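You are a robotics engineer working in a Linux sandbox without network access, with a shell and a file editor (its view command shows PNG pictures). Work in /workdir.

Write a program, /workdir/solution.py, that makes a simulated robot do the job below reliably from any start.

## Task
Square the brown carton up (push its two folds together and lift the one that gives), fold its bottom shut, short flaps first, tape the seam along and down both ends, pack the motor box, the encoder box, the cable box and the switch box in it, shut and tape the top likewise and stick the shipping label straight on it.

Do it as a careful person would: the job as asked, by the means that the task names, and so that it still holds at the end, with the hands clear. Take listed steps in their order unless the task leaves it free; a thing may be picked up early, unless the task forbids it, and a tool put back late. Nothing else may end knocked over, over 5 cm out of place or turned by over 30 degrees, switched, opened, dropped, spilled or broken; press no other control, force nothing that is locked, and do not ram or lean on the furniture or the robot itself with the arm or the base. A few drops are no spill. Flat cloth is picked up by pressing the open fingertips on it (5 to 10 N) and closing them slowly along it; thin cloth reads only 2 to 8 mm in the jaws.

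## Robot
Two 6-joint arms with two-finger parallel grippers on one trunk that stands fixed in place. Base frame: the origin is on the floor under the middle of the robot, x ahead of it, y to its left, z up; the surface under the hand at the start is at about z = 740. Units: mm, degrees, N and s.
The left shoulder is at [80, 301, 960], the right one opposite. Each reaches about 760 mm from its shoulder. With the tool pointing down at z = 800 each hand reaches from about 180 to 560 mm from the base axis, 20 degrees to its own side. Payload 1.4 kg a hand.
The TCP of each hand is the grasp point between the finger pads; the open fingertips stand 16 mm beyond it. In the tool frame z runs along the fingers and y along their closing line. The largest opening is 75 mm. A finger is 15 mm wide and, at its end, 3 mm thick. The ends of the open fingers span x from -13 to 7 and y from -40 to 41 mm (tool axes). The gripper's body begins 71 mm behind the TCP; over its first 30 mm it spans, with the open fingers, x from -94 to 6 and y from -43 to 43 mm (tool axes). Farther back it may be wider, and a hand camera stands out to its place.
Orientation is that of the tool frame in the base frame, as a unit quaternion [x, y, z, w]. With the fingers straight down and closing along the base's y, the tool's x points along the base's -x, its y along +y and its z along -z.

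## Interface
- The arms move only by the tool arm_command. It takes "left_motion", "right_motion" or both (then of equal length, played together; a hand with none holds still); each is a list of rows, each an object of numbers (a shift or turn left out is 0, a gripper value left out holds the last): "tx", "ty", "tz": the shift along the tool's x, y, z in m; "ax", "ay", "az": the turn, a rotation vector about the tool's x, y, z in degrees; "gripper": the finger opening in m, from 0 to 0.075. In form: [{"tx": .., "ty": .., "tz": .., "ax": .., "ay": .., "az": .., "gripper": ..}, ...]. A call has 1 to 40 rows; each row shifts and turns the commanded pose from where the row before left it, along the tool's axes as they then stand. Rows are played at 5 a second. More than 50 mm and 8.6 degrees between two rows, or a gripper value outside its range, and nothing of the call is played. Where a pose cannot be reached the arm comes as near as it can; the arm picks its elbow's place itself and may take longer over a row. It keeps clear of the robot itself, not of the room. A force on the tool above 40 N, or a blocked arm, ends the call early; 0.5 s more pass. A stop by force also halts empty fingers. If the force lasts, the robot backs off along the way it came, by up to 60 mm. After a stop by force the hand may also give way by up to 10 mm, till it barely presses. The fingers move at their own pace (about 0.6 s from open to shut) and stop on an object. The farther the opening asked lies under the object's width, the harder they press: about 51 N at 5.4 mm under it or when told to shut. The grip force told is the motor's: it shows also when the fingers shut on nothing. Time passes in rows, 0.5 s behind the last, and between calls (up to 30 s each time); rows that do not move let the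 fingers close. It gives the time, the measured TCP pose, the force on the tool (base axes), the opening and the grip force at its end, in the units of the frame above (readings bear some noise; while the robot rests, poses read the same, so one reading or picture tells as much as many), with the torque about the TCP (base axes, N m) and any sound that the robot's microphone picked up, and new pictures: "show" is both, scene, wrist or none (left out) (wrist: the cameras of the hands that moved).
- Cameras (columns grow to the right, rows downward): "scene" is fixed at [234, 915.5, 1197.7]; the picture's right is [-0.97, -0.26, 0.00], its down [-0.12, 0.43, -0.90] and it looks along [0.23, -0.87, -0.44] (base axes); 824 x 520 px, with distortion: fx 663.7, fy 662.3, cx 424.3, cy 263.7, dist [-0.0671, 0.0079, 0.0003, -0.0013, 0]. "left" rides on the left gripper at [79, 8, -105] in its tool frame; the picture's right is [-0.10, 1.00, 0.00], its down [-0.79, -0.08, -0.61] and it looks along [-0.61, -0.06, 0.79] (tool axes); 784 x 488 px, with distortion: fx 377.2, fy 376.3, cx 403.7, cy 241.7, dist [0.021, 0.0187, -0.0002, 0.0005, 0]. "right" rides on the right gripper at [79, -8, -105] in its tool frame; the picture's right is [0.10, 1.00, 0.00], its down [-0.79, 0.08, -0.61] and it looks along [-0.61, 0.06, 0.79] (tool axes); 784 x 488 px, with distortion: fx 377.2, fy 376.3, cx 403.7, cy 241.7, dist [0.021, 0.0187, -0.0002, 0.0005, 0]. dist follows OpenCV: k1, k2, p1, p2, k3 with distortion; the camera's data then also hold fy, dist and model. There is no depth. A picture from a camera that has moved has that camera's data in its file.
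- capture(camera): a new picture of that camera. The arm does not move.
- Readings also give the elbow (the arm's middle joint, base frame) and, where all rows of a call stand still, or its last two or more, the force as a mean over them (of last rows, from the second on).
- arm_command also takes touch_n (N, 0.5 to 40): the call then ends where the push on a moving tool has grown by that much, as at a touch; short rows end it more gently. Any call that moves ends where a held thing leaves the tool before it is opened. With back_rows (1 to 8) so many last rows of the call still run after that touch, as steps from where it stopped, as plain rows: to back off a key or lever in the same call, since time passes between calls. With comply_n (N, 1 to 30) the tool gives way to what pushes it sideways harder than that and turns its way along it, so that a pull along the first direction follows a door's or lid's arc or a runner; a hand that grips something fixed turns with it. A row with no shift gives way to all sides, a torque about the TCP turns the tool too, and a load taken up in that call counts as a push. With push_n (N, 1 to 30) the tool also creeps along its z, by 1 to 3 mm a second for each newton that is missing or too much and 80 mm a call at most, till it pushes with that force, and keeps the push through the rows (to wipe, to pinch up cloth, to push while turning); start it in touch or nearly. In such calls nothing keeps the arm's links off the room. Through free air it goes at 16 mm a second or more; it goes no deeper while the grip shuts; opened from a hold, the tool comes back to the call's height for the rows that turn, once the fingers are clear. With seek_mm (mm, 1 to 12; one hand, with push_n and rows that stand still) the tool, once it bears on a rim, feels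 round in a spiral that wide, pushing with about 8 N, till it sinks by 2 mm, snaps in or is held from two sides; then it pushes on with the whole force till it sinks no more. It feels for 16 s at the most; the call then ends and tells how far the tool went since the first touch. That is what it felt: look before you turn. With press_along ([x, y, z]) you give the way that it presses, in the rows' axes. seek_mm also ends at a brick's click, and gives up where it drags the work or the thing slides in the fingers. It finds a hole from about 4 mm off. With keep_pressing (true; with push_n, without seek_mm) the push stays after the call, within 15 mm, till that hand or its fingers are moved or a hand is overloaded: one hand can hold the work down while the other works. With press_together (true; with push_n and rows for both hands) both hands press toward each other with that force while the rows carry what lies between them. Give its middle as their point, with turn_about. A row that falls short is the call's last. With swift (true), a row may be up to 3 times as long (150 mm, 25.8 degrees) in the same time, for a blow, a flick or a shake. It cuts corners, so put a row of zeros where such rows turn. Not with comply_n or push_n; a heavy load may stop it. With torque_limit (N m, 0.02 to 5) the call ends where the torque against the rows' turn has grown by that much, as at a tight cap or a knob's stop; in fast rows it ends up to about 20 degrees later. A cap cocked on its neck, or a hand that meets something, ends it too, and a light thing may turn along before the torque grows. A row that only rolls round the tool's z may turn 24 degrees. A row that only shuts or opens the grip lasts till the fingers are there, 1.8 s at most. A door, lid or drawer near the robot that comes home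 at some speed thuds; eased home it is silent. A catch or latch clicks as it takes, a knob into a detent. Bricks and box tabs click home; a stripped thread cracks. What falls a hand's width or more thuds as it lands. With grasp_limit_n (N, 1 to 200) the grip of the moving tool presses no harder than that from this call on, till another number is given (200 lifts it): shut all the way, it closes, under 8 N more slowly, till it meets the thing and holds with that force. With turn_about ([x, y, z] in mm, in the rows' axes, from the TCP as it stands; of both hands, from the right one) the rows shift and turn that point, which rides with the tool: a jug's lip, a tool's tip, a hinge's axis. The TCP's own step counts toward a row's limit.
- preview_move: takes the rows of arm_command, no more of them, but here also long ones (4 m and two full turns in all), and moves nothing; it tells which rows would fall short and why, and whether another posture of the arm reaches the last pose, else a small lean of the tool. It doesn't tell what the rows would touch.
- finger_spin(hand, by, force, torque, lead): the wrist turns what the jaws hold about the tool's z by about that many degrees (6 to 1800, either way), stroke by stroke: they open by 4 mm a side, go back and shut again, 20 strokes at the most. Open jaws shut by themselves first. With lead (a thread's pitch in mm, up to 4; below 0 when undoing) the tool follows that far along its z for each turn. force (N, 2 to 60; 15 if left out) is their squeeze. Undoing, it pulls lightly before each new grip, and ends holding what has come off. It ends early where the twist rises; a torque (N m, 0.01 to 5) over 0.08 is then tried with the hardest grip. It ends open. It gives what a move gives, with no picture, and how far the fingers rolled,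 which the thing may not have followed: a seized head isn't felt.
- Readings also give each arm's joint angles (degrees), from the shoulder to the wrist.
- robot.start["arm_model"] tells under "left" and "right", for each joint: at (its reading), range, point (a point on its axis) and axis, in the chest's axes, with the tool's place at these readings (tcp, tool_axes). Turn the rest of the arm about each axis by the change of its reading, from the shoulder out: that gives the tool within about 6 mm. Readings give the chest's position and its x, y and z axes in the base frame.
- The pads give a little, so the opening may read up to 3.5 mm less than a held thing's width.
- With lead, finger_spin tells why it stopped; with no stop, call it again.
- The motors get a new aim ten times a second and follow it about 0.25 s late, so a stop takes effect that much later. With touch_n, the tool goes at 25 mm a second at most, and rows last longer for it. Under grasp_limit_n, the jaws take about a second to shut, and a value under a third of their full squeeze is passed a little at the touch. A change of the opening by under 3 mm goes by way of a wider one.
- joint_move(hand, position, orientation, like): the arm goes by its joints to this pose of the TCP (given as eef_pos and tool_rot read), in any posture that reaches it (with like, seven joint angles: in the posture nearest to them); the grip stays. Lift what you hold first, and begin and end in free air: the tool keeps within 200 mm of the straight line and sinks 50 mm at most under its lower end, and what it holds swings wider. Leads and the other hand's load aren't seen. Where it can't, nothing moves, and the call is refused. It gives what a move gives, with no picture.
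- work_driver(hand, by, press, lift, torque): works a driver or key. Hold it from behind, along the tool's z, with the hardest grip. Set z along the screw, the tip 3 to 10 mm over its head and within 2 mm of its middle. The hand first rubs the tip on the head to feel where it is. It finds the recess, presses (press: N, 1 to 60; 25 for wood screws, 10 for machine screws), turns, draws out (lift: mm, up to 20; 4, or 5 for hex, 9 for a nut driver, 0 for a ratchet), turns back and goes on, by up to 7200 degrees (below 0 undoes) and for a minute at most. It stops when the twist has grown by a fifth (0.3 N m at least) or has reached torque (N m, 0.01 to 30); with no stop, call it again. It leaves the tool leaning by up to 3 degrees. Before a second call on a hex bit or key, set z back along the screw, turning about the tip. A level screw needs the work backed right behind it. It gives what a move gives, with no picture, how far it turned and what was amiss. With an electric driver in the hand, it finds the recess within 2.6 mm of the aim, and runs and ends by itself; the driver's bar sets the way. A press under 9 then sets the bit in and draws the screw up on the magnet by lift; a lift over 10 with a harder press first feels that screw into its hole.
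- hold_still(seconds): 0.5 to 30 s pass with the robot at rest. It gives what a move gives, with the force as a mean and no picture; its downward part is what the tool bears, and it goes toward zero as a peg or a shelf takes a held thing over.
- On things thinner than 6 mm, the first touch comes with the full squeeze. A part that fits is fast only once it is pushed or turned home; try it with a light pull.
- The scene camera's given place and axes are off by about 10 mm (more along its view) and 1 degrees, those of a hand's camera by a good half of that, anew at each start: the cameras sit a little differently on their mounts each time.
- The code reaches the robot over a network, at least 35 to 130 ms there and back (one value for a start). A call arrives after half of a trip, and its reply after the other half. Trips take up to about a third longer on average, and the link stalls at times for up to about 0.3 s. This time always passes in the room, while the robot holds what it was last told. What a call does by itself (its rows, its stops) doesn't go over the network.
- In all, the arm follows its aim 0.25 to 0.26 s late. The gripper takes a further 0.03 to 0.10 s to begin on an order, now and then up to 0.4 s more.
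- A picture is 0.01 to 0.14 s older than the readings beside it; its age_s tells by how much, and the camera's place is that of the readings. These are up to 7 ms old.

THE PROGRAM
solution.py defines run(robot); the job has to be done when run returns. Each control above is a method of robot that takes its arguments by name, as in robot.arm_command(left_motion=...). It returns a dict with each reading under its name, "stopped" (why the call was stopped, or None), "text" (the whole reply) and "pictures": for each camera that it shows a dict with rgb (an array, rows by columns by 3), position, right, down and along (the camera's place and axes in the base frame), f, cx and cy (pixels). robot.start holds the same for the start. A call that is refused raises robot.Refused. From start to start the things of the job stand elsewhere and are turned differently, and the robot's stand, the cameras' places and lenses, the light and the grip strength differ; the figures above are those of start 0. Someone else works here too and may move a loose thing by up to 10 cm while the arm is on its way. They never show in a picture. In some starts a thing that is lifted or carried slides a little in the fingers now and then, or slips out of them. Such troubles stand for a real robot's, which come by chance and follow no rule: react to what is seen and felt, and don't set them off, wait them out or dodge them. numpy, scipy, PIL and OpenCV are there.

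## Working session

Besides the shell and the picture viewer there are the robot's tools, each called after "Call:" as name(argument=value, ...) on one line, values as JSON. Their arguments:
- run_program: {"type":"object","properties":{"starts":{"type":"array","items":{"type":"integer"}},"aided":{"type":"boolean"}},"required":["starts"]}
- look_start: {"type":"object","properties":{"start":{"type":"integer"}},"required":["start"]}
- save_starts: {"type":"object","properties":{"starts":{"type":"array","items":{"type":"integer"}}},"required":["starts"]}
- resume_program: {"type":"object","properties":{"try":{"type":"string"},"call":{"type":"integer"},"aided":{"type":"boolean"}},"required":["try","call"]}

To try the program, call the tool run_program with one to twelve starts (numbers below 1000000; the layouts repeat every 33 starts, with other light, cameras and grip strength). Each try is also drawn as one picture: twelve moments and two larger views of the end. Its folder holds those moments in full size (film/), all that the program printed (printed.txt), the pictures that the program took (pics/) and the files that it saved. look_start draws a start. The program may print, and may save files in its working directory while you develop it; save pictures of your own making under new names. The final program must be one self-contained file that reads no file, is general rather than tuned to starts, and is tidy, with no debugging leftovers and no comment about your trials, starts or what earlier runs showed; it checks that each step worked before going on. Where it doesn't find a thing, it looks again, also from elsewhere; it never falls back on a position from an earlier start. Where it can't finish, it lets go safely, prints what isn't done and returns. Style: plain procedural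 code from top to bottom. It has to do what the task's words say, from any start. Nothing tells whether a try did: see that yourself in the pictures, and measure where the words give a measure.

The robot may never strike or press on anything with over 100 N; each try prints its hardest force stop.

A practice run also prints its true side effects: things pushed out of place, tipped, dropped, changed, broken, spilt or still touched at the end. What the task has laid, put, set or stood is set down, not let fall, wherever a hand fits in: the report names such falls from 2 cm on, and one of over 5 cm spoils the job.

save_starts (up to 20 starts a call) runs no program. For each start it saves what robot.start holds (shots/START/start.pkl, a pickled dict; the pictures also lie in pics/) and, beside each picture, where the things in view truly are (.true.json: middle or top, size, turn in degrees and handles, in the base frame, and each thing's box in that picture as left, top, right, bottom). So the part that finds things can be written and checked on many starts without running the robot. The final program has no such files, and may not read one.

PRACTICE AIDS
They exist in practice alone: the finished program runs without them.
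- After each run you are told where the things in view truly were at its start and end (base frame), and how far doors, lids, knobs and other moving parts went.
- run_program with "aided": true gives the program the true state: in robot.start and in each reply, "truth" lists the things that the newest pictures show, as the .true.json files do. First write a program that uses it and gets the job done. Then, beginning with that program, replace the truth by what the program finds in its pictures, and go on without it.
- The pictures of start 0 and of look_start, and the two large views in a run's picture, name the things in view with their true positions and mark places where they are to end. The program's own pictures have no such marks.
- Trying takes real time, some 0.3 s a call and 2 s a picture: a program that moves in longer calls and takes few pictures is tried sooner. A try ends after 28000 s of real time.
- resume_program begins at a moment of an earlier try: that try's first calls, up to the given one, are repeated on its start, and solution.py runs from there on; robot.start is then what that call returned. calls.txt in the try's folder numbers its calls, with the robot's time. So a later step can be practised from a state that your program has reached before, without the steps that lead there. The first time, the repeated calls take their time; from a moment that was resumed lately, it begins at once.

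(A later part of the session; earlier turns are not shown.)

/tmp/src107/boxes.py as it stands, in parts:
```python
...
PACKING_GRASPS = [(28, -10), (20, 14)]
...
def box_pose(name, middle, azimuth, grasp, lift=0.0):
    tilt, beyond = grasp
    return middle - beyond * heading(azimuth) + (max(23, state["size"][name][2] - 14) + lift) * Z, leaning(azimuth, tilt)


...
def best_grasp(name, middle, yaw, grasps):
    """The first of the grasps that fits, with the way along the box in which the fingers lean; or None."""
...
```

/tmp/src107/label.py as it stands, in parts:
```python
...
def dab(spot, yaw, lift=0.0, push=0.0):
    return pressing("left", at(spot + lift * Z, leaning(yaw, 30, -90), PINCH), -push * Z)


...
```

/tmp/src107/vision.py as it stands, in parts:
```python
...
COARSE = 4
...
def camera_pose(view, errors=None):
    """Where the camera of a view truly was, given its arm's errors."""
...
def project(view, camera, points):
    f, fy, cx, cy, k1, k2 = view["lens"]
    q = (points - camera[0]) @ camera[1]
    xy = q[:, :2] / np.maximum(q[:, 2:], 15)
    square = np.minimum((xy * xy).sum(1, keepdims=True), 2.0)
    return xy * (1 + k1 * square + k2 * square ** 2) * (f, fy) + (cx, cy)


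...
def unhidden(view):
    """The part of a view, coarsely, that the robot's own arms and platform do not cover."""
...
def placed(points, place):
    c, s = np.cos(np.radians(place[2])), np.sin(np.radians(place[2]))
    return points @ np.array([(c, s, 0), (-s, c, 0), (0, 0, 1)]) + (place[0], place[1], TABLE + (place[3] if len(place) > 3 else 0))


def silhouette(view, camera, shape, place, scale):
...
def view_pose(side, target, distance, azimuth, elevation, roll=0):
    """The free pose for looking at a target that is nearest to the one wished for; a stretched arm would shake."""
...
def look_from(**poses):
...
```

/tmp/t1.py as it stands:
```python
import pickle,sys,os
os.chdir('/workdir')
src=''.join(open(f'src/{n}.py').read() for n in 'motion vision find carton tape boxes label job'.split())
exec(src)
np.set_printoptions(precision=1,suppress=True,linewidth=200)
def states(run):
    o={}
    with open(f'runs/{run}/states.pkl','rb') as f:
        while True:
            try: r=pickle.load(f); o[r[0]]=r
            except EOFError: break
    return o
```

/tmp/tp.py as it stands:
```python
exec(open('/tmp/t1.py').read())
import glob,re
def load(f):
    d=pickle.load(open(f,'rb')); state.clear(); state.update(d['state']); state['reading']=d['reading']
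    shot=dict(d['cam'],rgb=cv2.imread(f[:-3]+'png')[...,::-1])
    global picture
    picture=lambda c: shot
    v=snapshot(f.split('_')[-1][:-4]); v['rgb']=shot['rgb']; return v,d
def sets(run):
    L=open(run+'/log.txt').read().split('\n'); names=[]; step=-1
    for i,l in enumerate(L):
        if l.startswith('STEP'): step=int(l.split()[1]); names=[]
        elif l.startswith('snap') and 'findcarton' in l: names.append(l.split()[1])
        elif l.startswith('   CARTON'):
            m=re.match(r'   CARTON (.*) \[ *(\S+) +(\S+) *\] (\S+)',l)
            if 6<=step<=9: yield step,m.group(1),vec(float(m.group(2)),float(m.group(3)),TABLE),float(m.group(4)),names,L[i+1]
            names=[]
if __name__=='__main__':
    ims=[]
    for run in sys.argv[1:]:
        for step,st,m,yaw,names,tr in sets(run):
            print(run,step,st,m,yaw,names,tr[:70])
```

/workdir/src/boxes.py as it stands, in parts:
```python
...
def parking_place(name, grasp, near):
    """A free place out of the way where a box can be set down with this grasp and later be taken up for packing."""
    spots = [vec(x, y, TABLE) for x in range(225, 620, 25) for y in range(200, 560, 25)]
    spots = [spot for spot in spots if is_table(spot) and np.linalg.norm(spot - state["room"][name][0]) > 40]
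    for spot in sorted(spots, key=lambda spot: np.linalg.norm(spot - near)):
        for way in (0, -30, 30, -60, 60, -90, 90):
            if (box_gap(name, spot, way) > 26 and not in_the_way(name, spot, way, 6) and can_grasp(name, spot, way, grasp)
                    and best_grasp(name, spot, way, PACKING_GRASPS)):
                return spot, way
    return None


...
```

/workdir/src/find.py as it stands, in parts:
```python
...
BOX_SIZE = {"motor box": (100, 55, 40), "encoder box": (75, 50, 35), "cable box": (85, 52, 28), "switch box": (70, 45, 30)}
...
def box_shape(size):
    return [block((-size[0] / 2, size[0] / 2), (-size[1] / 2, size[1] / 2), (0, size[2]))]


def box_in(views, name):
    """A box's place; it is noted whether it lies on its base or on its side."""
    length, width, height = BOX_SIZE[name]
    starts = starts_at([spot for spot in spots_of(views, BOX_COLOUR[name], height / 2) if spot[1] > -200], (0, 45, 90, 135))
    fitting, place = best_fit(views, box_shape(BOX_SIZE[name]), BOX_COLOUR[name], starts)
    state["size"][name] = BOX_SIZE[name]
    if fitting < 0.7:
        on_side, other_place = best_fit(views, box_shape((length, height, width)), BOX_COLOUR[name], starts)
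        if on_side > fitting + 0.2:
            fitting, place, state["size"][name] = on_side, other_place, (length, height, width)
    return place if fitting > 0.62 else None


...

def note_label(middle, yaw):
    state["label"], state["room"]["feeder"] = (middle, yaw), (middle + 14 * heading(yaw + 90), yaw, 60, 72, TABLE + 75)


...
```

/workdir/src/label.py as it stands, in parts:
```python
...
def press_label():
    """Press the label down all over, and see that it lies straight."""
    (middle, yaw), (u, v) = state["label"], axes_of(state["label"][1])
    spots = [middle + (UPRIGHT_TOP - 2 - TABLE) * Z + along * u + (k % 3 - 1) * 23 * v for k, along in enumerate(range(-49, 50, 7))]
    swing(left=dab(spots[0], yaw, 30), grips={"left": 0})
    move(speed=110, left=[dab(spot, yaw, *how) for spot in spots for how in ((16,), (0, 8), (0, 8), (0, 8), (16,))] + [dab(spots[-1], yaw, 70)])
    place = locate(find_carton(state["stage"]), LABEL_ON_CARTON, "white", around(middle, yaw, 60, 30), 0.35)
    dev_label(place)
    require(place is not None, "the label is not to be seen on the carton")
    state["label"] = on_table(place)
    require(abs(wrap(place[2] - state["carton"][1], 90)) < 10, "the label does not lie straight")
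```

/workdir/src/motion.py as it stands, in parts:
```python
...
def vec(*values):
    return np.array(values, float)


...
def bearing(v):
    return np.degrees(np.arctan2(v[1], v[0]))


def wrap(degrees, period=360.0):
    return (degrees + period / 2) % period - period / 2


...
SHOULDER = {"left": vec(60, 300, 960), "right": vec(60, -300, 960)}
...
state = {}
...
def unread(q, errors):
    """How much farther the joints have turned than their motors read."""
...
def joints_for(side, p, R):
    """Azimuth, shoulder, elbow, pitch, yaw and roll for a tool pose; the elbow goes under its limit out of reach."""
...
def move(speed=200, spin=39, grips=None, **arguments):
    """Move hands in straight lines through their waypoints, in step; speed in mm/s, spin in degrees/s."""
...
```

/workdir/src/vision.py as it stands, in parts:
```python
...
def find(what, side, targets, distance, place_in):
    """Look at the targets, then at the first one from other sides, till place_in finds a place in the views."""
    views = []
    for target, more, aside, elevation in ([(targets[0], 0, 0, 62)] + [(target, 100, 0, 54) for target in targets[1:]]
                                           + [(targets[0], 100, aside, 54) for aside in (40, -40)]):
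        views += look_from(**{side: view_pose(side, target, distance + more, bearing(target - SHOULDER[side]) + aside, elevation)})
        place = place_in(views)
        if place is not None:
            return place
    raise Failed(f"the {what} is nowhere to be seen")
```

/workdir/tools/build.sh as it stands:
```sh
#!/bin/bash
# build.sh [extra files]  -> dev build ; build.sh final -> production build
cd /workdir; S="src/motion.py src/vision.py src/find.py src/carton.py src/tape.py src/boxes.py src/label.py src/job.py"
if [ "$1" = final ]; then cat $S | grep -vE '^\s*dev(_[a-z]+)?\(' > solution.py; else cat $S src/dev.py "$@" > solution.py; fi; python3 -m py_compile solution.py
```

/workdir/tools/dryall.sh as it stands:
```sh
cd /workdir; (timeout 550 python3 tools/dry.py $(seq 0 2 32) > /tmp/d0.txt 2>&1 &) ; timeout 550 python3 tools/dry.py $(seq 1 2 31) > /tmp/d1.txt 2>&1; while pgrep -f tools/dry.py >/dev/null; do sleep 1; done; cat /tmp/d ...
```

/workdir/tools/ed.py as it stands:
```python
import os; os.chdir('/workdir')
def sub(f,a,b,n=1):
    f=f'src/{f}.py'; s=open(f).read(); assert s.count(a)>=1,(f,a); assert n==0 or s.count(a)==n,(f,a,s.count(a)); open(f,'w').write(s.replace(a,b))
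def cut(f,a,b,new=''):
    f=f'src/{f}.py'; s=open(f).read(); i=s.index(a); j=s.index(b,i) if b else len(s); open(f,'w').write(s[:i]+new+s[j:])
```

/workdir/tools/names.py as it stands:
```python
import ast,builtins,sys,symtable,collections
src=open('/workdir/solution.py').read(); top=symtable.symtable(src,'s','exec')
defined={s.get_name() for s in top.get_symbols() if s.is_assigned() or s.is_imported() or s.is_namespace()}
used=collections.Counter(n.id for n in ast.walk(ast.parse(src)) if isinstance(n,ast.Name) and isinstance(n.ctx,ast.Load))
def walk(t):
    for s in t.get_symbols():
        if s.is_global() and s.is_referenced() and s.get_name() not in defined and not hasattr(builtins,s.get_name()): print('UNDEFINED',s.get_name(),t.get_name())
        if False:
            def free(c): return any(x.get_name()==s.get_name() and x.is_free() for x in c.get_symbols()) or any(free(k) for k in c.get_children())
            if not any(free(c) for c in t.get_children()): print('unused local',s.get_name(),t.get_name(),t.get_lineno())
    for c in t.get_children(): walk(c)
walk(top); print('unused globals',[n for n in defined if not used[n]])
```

View /tmp/m.png

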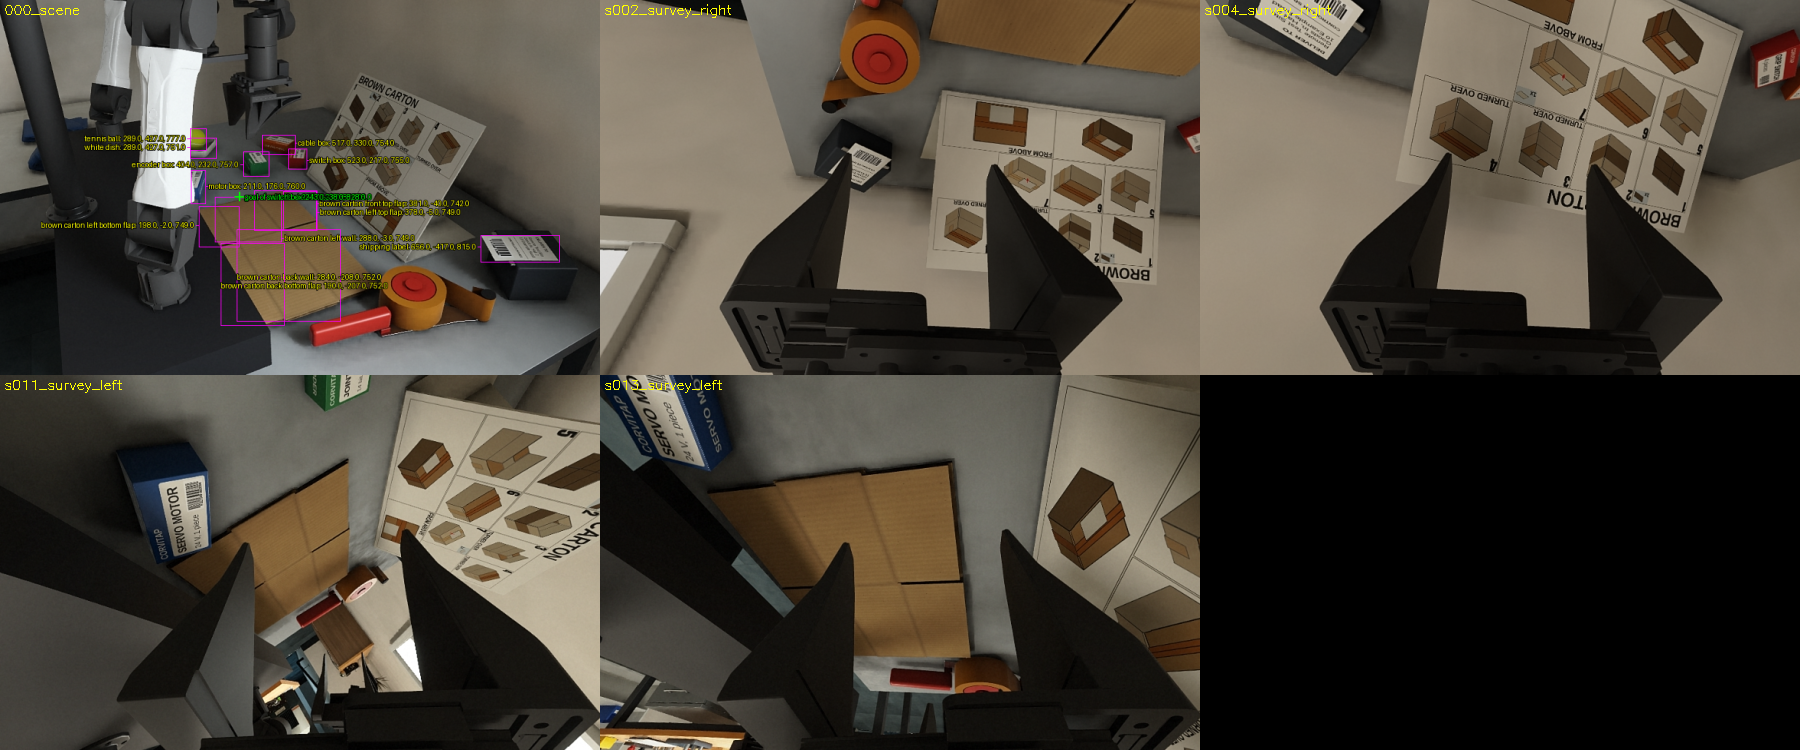

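```bash
cd /workdir && cat > /tmp/fix.py <<'E'
exec(open('/workdir/tools/ed.py').read())
sub('find','''def note_label(middle, yaw):
''','''def note_label(middle, yaw):
    yaw = wrap(yaw + 90, 180) - 90
''')
sub('find','''    return place if fitting > 0.62 else None''','''    return place if fitting > 0.62 and place[0] > 180 else None''')
sub('vision','''    """Look at the targets, then at the first one from other sides, till place_in finds a place in the views."""''',
'''    """Look at the targets, then at the first one from other sides, till place_in finds a place in the views.

    Close to the robot's platform the camera looks from steeper above, so that the platform hides nothing."""''')
sub('vision','''        views += look_from(**{side: view_pose(side, target, distance + more, bearing''','''        elevation += np.interp(target[0], (230, 320), (22, 0))
        views += look_from(**{side: view_pose(side, target, distance + more, bearing''')
sub('boxes','''                    and best_grasp(name, spot, way, PACKING_GRASPS)):''','''                    and joints_for("left", *box_pose(name, spot, way, grasp, 50))[2] > 45 and best_grasp(name, spot, way, PACKING_GRASPS)):''')
sub('boxes','''    """A free place out of the way where a box can be set down with this grasp and later be taken up for packing."""''',
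'''    """A free place out of the way where a box can be set down with this grasp and a bent arm, and later be taken up for packing."""''')
sub('label','''    move(speed=110, left=[dab(spot''','''    move(speed=90, left=[dab(spot''')
E
python3 /tmp/fix.py; cat > /tmp/e.py <<'E'
exec(open('/tmp/tp.py').read().split("if __name__")[0])
v,d=load('runs/112_start90/s063_findbox_left.pkl')
for t,yaw in ((vec(212,380,740),30),(vec(233,270,740),118),(vec(211,176,740),66),(vec(260,100,740),0),(vec(280,300,740),0)):
  for el in (62,62+np.interp(t[0],(230,320),(22,0))):
    p=view_pose('left',t,330,bearing(t-SHOULDER['left']),el); q=joints_for('left',*p)
    w=dict(v); w['joints']={'left':q-unread(q,state['errors']['left']),'right':v['joints']['right']}; w.pop('errors'); w['free']=unhidden(w); cam=camera_pose(w)
    s=silhouette(w,cam,box_shape(BOX_SIZE['motor box']),(*t[:2],yaw),COARSE); px=project(w,cam,placed(box_shape(BOX_SIZE['motor box'])[0],(*t[:2],yaw)))
    print(t,el,'cam',cam[0],'q',q,'free share',round((s*w['free']).sum()/s.sum(),2),px.min(0),px.max(0))
import glob
print([(L,round(pickle.load(open(f'surveys/{L}.pkl','rb'))['room']['board',0][0][0]-96)) for L in range(33)])
E
python3 /tmp/e.py
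```

```text
[212. 380. 740.] 62 cam [ 101.8  324.  1048.7] q [ 25.3 -21.4 132.   75.3  -0.3  -2.5] free share 0.5 [366.2 110.1] [452.4 250.3]
[212. 380. 740.] 84.0 cam [ 171.2  360.5 1069.4] q [ 26.1   3.2 115.9  80.9  -0.6  -1.5] free share 0.92 [365.9 107. ] [453.6 246.3]
[233. 270. 740.] 62 cam [ 111.5  292.8 1048.7] q [-16.5 -19.4 130.8  74.6  -0.7  -6.7] free share 0.89 [343.2 108.7] [486.1 251.3]
[233. 270. 740.] 83.26666666666667 cam [ 184.6  280.1 1068.8] q [-14.4   3.7 115.   80.6  -1.5  -4.3] free share 1.0 [340.9 106.2] [485.6 247.9]
[211. 176. 740.] 62 cam [ 116.6  255.8 1048.7] q [-47.2 -12.7 126.   72.6  -0.8  -7.8] free share 0.64 [339.1 122.7] [484.3 240.7]
[211. 176. 740.] 84.0 cam [ 177.1  206.  1069.4] q [-44.9  10.9 107.2  81.9  -1.9  -5.1] free share 0.97 [337.7 121. ] [485.1 234.7]
[260. 100. 740.] 62 cam [ 144.3  218.1 1028.5] q [-51.7  -6.1 120.8  63.3   0.2  -6.7] free share 0.99 [340.4 113.5] [482.6 249.8]
[260. 100. 740.] 76.66666666666667 cam [ 204.   164.5 1061.3] q [-60.2  16.8  97.7  78.5   7.6   7.7] free share 1.0 [345.9 126.6] [489.5 231.6]
[280. 300. 740.] 62 cam [ 156.4  301.7 1048.7] q [ -4.5  -9.5 123.5  72.   -0.5  -4.5] free share 1.0 [368.7 111.3] [450.1 249.5]
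[280. 300. 740.] 71.77777777777777 cam [ 166.1  301.7 1052.4] q [ -4.3  -6.5 121.1  73.1  -0.6  -4.3] free share 1.0 [368.6 110.8] [450.2 249.2]
[(0, 662), (1, 511), (2, 755), (3, 590), (4, 703), (5, 662), (6, 699), (7, 665), (8, 705), (9, 658), (10, 662), (11, 705), (12, 645), (13, 757), (14, 706), (15, 639), (16, 732), (17, 588), (18, 719), (19, 574), (20, 754), (21, 691), (22, 796), (23, 650), (24, 607), (25, 616), (26, 744), (27, 710), (28, 655), (29, 575), (30, 703), (31, 660), (32, 705)]
```

```bash
cd /workdir && bash tools/dryall.sh | cut -c1-250
```

```text
0 ok t=687 pics 58 cpu 16 400 430 G[ 411 -491]54 G[ 346 -349]15 {}
1 ok t=749 pics 64 cpu 19 360 400 G[ 319 -533]54 e>[400 350] m>[425 450] s>[400 350] G[ 302 -403]-8 {'plan come_over': '-3 l:platform 0s', 'plan set_box_down': '-2 l:platform 0s', 'plan carton_views': "-46 r:('board', 3) 0s", 'plan slide': "-47 r:('b
2 ok t=721 pics 63 cpu 17 400 430 G[ 428 -491]54 s~[637  89]r90 s>[575 300] G[ 358 -330]9 {}
3 ok t=719 pics 62 cpu 18 400 420 G[ 341 -491]54 e>[500 400] c>[400 500] G[ 243 -342]-6 {'plan carton_views': "-6 r:('board', 4) 1s", 'plan slide': "-8 r:('board', 4) 1s"}
4 ok t=729 pics 65 cpu 17 400 430 G[ 349 -496]54 m>[400 350] c~[604 294]r0 s>[400 350] G[ 300 -391]10 {}
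5 ok t=736 pics 64 cpu 18 400 430 G[ 398 -569]54 m>[300 300] s>[525 275] c>[275 425] G[ 330 -483]11 {}
6 ok t=728 pics 66 cpu 16 420 430 G[ 505 -461]54 m>[400 350] c~[447 293]r0 e~[560 340]r108 G[ 454 -347]7 {}
7 ok t=732 pics 64 cpu 20 400 430 G[ 289 -491]50 s>[450 350] c>[500 425] e>[275 400] G[ 248 -389]9 {}
8 ok t=749 pics 71 cpu 17 400 430 G[ 349 -515]54 e>[475 350] c~[622 141]r0 c~[622 206]r0 c~[559 270]r0 s>[350 325] G[ 301 -441]10 {}
9 ok t=714 pics 62 cpu 17 400 430 G[ 436 -507]54 e>[475 350] s>[400 350] G[ 367 -431]10 {}
10 ok t=698 pics 60 cpu 17 400 430 G[ 374 -491]54 e>[375 350] G[ 309 -294]15 {}
11 ok t=697 pics 60 cpu 16 400 430 G[ 350 -491]54 e>[400 350] G[ 302 -343]10 {}
12 ok t=733 pics 64 cpu 20 400 430 G[ 338 -496]54 e>[400 350] s>[300 325] m>[500 375] G[ 266 -413]6 {}
13 ok t=743 pics 67 cpu 19 420 430 G[ 420 -567]54 m>[325 250] s~[675  84]r108 s>[525 350] e>[325 275] G[ 352 -495]11 {'plan set_box_down': '0 l:platform 0s', 'plan find': '0 l:platform 0s'}
14 ok t=721 pics 62 cpu 17 400 430 G[ 444 -487]54 e>[450 350] m>[325 300] G[ 374 -431]27 {}
15 ok t=710 pics 62 cpu 17 400 430 G[ 345 -491]54 e>[375 350] c>[375 350] G[ 281 -353]16 {}
16 ok t=724 pics 64 cpu 16 400 430 G[ 400 -491]54 e~[441 360]r0 s~[515 390]r108 G[ 352 -342]10 {}
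17 ok t=742 pics 66 cpu 20 400 420 G[ 279 -507]54 e>[400 375] s>[500 325] c>[500 425] m>[400 500] G[ 218 -450]18 {'plan carton_views': "-6 r:('board', 4) 1s", 'plan slide': "-8 r:('board', 4) 1s"}
18 ok t=727 pics 64 cpu 18 400 430 G[ 390 -509]54 m>[325 325] e>[325 425] s>[350 325] G[ 325 -414]14 {}
19 ok t=719 pics 62 cpu 18 390 405 G[ 341 -493]54 e>[400 350] m>[425 475] G[ 265 -380]-0 {}
20 ok t=733 pics 65 cpu 17 420 430 G[ 487 -520]54 m>[400 350] s>[375 450] e~[436 327]r0 G[ 418 -444]9 {}
21 ok t=724 pics 64 cpu 19 420 430 G[ 337 -511]54 e>[400 350] c>[500 375] m>[300 325] G[ 306 -348]8 {}
22 ok t=742 pics 66 cpu 16 420 430 G[ 456 -539]54 m>[400 350] s>[525 325] e>[400 350] c>[400 350] G[ 409 -439]12 {}
23 ok t=732 pics 64 cpu 21 400 430 G[ 406 -540]54 c>[275 400] e>[525 450] m>[275 250] G[ 342 -461]15 {}
24 ok t=718 pics 62 cpu 17 400 430 G[ 336 -491]54 e>[525 525] m>[350 375] G[ 310 -324]29 {'plan set_box_down': '-8 l:platform 0s'}
25 ok t=724 pics 62 cpu 19 400 430 G[ 342 -491]54 s>[325 325] m>[525 450] G[ 248 -321]3 {}
26 ok t=706 pics 63 cpu 17 400 430 G[ 407 -494]54 m>[375 350] s~[459 301]r0 G[ 357 -401]8 {}
27 ok t=759 pics 69 cpu 19 400 430 G[ 379 -503]54 m>[400 350] c>[325 250] e>[500 400] s~[555 170]r60 s>[525 275] G[ 308 -422]7 {}
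28 ok t=736 pics 64 cpu 19 400 430 G[ 301 -566]54 s>[325 275] e>[450 450] c>[525 250] G[ 251 -490]10 {}
29 ok t=732 pics 62 cpu 17 400 400 G[ 294 -536]54 m>[325 300] c>[425 450] G[ 226 -450]11 {}
30 ok t=736 pics 67 cpu 18 420 430 G[ 446 -503]54 c>[450 350] m>[325 300] e>[500 450] s~[448 339]r0 G[ 406 -473]33 {}
31 ok t=707 pics 62 cpu 17 400 430 G[ 321 -501]54 c>[475 425] s>[525 325] G[ 254 -430]12 {'plan come_over': '2 l:platform 0s', 'plan lower_into_carton': '2 l:platform 0s'}
32 ok t=719 pics 65 cpu 17 400 430 G[ 351 -496]54 c>[400 350] e>[500 350] s~[420 314]r0 G[ 303 -393]11 {'plan come_over': '1 l:platform 0s', 'plan lower_into_carton': '1 l:platform 0s'}
```

```bash
cd /workdir && grep -l "held thing left" runs/*/log.txt | while read f; do grep -h "TROUBLE.*held thing left" $f | sed "s/.*row [0-9]* (\([a-z]*\) hand).*one') /\1 /" | cut -c1-110 | sed "s|^|${f:5:12} |"; done; sed -n '278,300p' runs/107_start47/log.txt | cut -c1-200
```

```text
086_start4/l    TROUBLE a move was stopped: stopped in row 6 (left hand): the held thing left the tool; the commanded pose 
102_start50/ left ['pack:2036', 'move_a_box:1741', 'shift_box:1726', 'set_box_down:1664', 'swing:426', 'play:2188']
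104_start41/ right ['shut_and_tape:2024', 'lay_tape:1542', 'swing:426', 'play:2192', 'play:269']
107_start47/ right ['shut_and_tape:2042', 'lay_tape:1548', 'swing:426', 'play:2213', 'play:269']
112_start88/ left ['make_room:1996', 'move_a_box:1783', 'shift_box:1768', 'set_box_down:1706', 'swing:421', 'play:2251']
112_start88/ left ['pack:2105', 'lower_into_carton:1822', 'swing:421', 'play:2251', 'play:264']
#192 t=319.2 grasp_gun R[ 467.9 -445.   870.6] e[-1.9  0.3  0.6] F[-1.2  2.   1.3] w63.9 
snap s051_still_right call 193
   NOTE still there [ 0.9 -3.6 -0.2] 0.81 0.9
#194 t=321.2 grasp_gun R[ 469.9 -446.2  760.5] e[ 0.1 -0.9  2.5] F[ 0.3 -1.5  0.3] w63.9 
#195 t=322.4 grasp_gun R[ 470.9 -445.9  760.1] e[ 1.  -0.7  2.1] F[0.8 0.4 1.8] w21.8 
   NOTE gun width 21.8
#196 t=324.7 take_gun R[ 476.8 -440.9  942.9] e[ 7.   4.4 12.9] F[-0.6  0.5 -0.8] w0.0 
#197 t=325.9 lay_tape R[ 476.7 -440.8  942.7] e[-114.7 -316.7 -217.3] F[-0.9  0.4 -0.6] w0.0 stopped in row 1 (right hand): the held thing left the tool; the commanded pose is now the measured one
   TROUBLE Failed('a move was stopped: stopped in row 1 (right hand): the held thing left the tool; the commanded pose is now the measured one') ['shut_and_tape:2042', 'lay_tape:1548', 'swing:426', 'p
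snap s052_trouble_scene call 198
   TRUE c[363.0, -94.0, 876.0] yaw-33.0 tilt90 babo=80 frbo=81 lebo=93 leto=0 lewa=88 ribo=93
#199 t=327.5 get_clear L[ 373.5    8.  1062.8] e[ 18.6 -15.4  79.3] F[ 0.2  0.  -0.2] w44.2 R[ 471.5 -445.2  973.8] e[-1.   0.4 -3.1] F[-0.6  0.9 -0.6] w0.0 
#200 t=328.7 get_clear L[ 344.5   30.6 1116.8] e[ 3.5 -3.  70.3] F[-1.   0.3 -1.2] w44.2 R[ 471.8 -445.4  973.8] e[-0.6  0.2 -3.1] F[ 0.4  0.6 -0.3] w0.0 
#201 t=329.5 get_clear L[ 344.4   30.8 1116.5] e[ 3.3 -2.8 70. ] F[-0.2  0.1 -0.8] w44.2 R[ 471.8 -445.4  973.8] e[-0.6  0.2 -3.1] F[-0.4 -0.9 -1.1] w0.0 
#202 t=331.8 get_clear L[ 302.1  316.8 1036. ] e[ 12.1 -13.2  -4. ] F[-0.1 -2.   0.4] w44.2 
#203 t=332.8 settle L[ 289.3  330.1 1038.9] e[-0.7  0.1 -1.1] F[-1.4  0.1 -2.7] w44.2 R[ 471.8 -445.4  973.8] e[-0.6  0.2 -3.1] F[ 0.7 -0.6 -1.1] w0.0 
#204 t=337.4 get_clear R[ 289.6 -330.8 1041.8] e[-0.4 -0.8  1.8] F[ 1.3 -1.1  1.6] w0.0 
#205 t=338.2 settle L[ 289.6  329.8 1039.4] e[-0.4 -0.2 -0.6] F[-0.2  0.8 -1.1] w44.2 R[ 290.  -330.3 1040.7] e[ 0.  -0.3  0.7] F[ 0.6 -1.2  1. ] w0.0 
#206 t=340.5 look_from L[ 290.9  210.6 1059.8] e[ 0.1  1.3 -0.7] F[-1.2  0.6 -3.6] w75.1 R[ 292.3 -221.  1057.7] e[-0.3 -0.4 -0.1] F[ 0.1 -0.2  0.4] w75.1 
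#207 t=341.3 settle L[ 290.8  209.2 1060. ] e[-0.1 -0.2 -0.5] F[0.3 0.5 0. ] w75.1 R[ 292.  -221.1 1057.1] e[-0.5 -0.5 -0.6] F[ 0.  -0.6  0.6] w75.1 
#208 t=342.2 settle L[ 290.7  209.2 1060. ] e[-0.1 -0.2 -0.5] F[0.4 0.1 0.7] w75.1 R[ 292.  -221.1 1057.1] e[-0.5 -0.5 -0.6] F[ 0.4 -0.9  0.8] w75.1 
snap s053_findcarton_left call 209
snap s054_findcarton_right call 210
```

```bash
cd /workdir && tools/build.sh final && python3 tools/names.py; wc -l solution.py; grep -n "#" solution.py | cut -c1-170; grep -n "dev\b\|dev_\|open(\|truth\|pickle" solution.py; awk 'length>140' solution.py | wc -l; head -12 solution.py; grep -n "^    *$" solution.py | head; python3 - <<'E'
import re
s=open('/workdir/solution.py').read()
print([m.start() for m in re.finditer(r'\n{4,}',s)])
keys=set(re.findall(r'state\["(\w+)"\]',s)); print(sorted(keys))
E
```

```text
unused globals ['run']
2113 solution.py
7:# ---------------------------------------------------------------- geometry
87:# ---------------------------------------------------------------- arm model
94:JOINT_STIFFNESS = vec(80, 80, 80, 10, 10, 10)  # N m per radian
95:JOINT_SAG = vec(0, 0.11, 0.05, 0.55, 0.55, 0)  # degrees per N m that the motors do not read
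96:# An arm's errors: the zeros of its joints, the place of its shoulder, its sag, and its camera's place and turn.
164:# ---------------------------------------------------------------- motion
305:# ---------------------------------------------------------------- free paths
306:# Arms, hands and what they carry are sets of balls (x, y, z, radius); the things in the room are upright blocks.
450:# ---------------------------------------------------------------- pictures
451:# A view is a picture of a hand's camera, split by colour, together with the arm's readings at that moment.
594:# ---------------------------------------------------------------- fitting shapes to views
595:# A shape is a list of convex parts, each given by its corners; a place is its x, y and yaw on the table.
785:# ---------------------------------------------------------------- looking
832:# ---------------------------------------------------------------- calibration and survey
842:# Joint angles of the right arm, mirrored for the left one, that show the table from many sides.
1118:# ---------------------------------------------------------------- squaring and moving the carton
1120:LONG, WIDE = 240.0, 170.0  # from fold to fold
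1306:# ---------------------------------------------------------------- flaps
1399:# ---------------------------------------------------------------- tape gun
1400:# The gun's own frame has its origin in the middle of the handle, x toward the roller and z up as it lies.
1580:# ---------------------------------------------------------------- boxes
1581:# A grasp is the tilt of the fingers and how far the box's middle lies beyond the TCP.
1582:# The boxes go into two stacks at the right end, which leaves the left short flap room to be bent far in.
1821:# ---------------------------------------------------------------- label
1897:# ---------------------------------------------------------------- the job
1900:# What a quarter turn makes of each stage, and what quarter_turn has to know of it.
1213:def crack_open(fold, yaw):
1980:        crack_open(fold, yaw)
9
from contextlib import suppress

import cv2
import numpy as np
from scipy.spatial.transform import Rotation

# ---------------------------------------------------------------- geometry

X, Y, Z = np.eye(3)
DOWN = np.diag([-1.0, 1.0, -1.0])
TABLE = 740.0
SIDES = ("left", "right")
[]
['aim', 'box', 'carried', 'carton', 'errors', 'flat', 'greys', 'gun', 'gun_at_first', 'gun_held', 'gun_touched', 'heard', 'jammed', 'jumbled', 'label', 'label_in_hand', 'load', 'lost_at', 'mount', 'needed', 'packed', 'planned_for', 'reading', 'robot', 'room', 'seen', 'sent', 'size', 'square', 'stage', 'table', 'table_edge', 'taped', 'tried']
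```

```bash
cd /workdir && awk 'length>138 {print FILENAME": "$0}' src/{motion,vision,find,carton,tape,boxes,label,job}.py | grep -v "dev_"
```

```text
src/vision.py:     contours = cv2.findContours(cv2.morphologyEx(mask, cv2.MORPH_CLOSE, np.ones((5, 5), np.uint8)), cv2.RETR_LIST, cv2.CHAIN_APPROX_SIMPLE)[0]
src/vision.py:         view[colour, "layer"] = cv2.GaussianBlur(mask, (0, 0), 1.0), cv2.resize(mask, view["free"].shape[::-1], interpolation=cv2.INTER_AREA)
src/vision.py:     options = [(abs(more) / 6 + abs(aside) / 3 + abs(steeper) + abs(other - roll) / 5, distance + more, azimuth + aside, elevation + steeper, other)
src/find.py:         light, seen = (a.reshape(-1, len(ys)) for a in on_table_top(view, block(handle[0] + np.arange(0, 500, 10), ys, (TABLE,)), view["light"]))
src/find.py:     share = max(coverage([view], STAGES[f"{how} at the {end}"], (*middle[:2], yaw), "card", STAGES[f"{folded} at the {end}"]) for view in views)
src/find.py:         state["room"]["board", step] = (foot + (193 + front) / 2 * heading(yaw + 90), yaw, 210, (193 - front) / 2, TABLE + 44 * (step + 1))
src/carton.py:     left = pressing("left", reaching("left", spot, frame @ turn(X, -24 - 12 * rise) @ DOWN, u), push * along - min(push, 4 - 3 * rise) * Z)
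src/tape.py:     return [(start + t * (end - start) - turn(Z, yaw + t * (goal_yaw - yaw)) @ ROLL, yaw + t * (goal_yaw - yaw)) for t in np.linspace(0, 1, 6)]
src/boxes.py:                     and joints_for("left", *box_pose(name, spot, way, grasp, 50))[2] > 45 and best_grasp(name, spot, way, PACKING_GRASPS)):
src/boxes.py:         if box_gap(name, goal, yaw) > 20 and is_table(goal) and all(box_gap(name, place, yaw) > least for place in np.linspace(middle, goal, 9)):
src/boxes.py:     for name in sorted(names, key=distance) + sorted(others, key=lambda name: np.linalg.norm(state["room"][name][0] - state["room"][names[0]][0])):
src/label.py:     move(speed=90, left=[dab(spot, yaw, *how) for spot in spots for how in ((16,), (0, 8), (0, 8), (0, 8), (16,))] + [dab(spots[-1], yaw, 70)])
```

```bash
cd /workdir && wc -l src/*.py solution.py && head -30 src/motion.py && cat tools/build.sh && awk 'length>138 {print FILENAME": "FNR": "length}' src/*.py
```

```text
   245 src/boxes.py
   299 src/carton.py
   134 src/dev.py
   291 src/find.py
   221 src/job.py
    81 src/label.py
   447 src/motion.py
   190 src/tape.py
   384 src/vision.py
  2113 solution.py
  4405 total
from contextlib import suppress

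import cv2
import numpy as np
from scipy.spatial.transform import Rotation

# ---------------------------------------------------------------- geometry

X, Y, Z = np.eye(3)
DOWN = np.diag([-1.0, 1.0, -1.0])
TABLE = 740.0
SIDES = ("left", "right")
SIGN = {"left": 1.0, "right": -1.0}
OTHER = {"left": "right", "right": "left"}


class Failed(Exception):
    """A step of the job did not work."""


class OutOfReach(Failed):
    """The robot cut a move short to keep clear of itself."""


def require(condition, trouble):
    if not condition:
        raise Failed(trouble)


def vec(*values):
#!/bin/bash
# build.sh [extra files]  -> dev build ; build.sh final -> production build
cd /workdir; S="src/motion.py src/vision.py src/find.py src/carton.py src/tape.py src/boxes.py src/label.py src/job.py"
if [ "$1" = final ]; then cat $S | grep -vE '^\s*dev(_[a-z]+)?\(' > solution.py; else cat $S src/dev.py "$@" > solution.py; fi; python3 -m py_compile solution.py
src/boxes.py: 134: 139
src/boxes.py: 146: 145
src/boxes.py: 175: 147
src/carton.py: 43: 139
src/dev.py: 8: 144
src/dev.py: 23: 167
src/dev.py: 31: 147
src/dev.py: 42: 201
src/dev.py: 76: 201
src/dev.py: 78: 146
src/dev.py: 101: 143
src/dev.py: 119: 233
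src/dev.py: 126: 153
src/find.py: 151: 145
src/find.py: 240: 144
src/find.py: 287: 139
src/label.py: 76: 143
src/tape.py: 30: 143
src/vision.py: 112: 142
src/vision.py: 142: 141
src/vision.py: 350: 148
```

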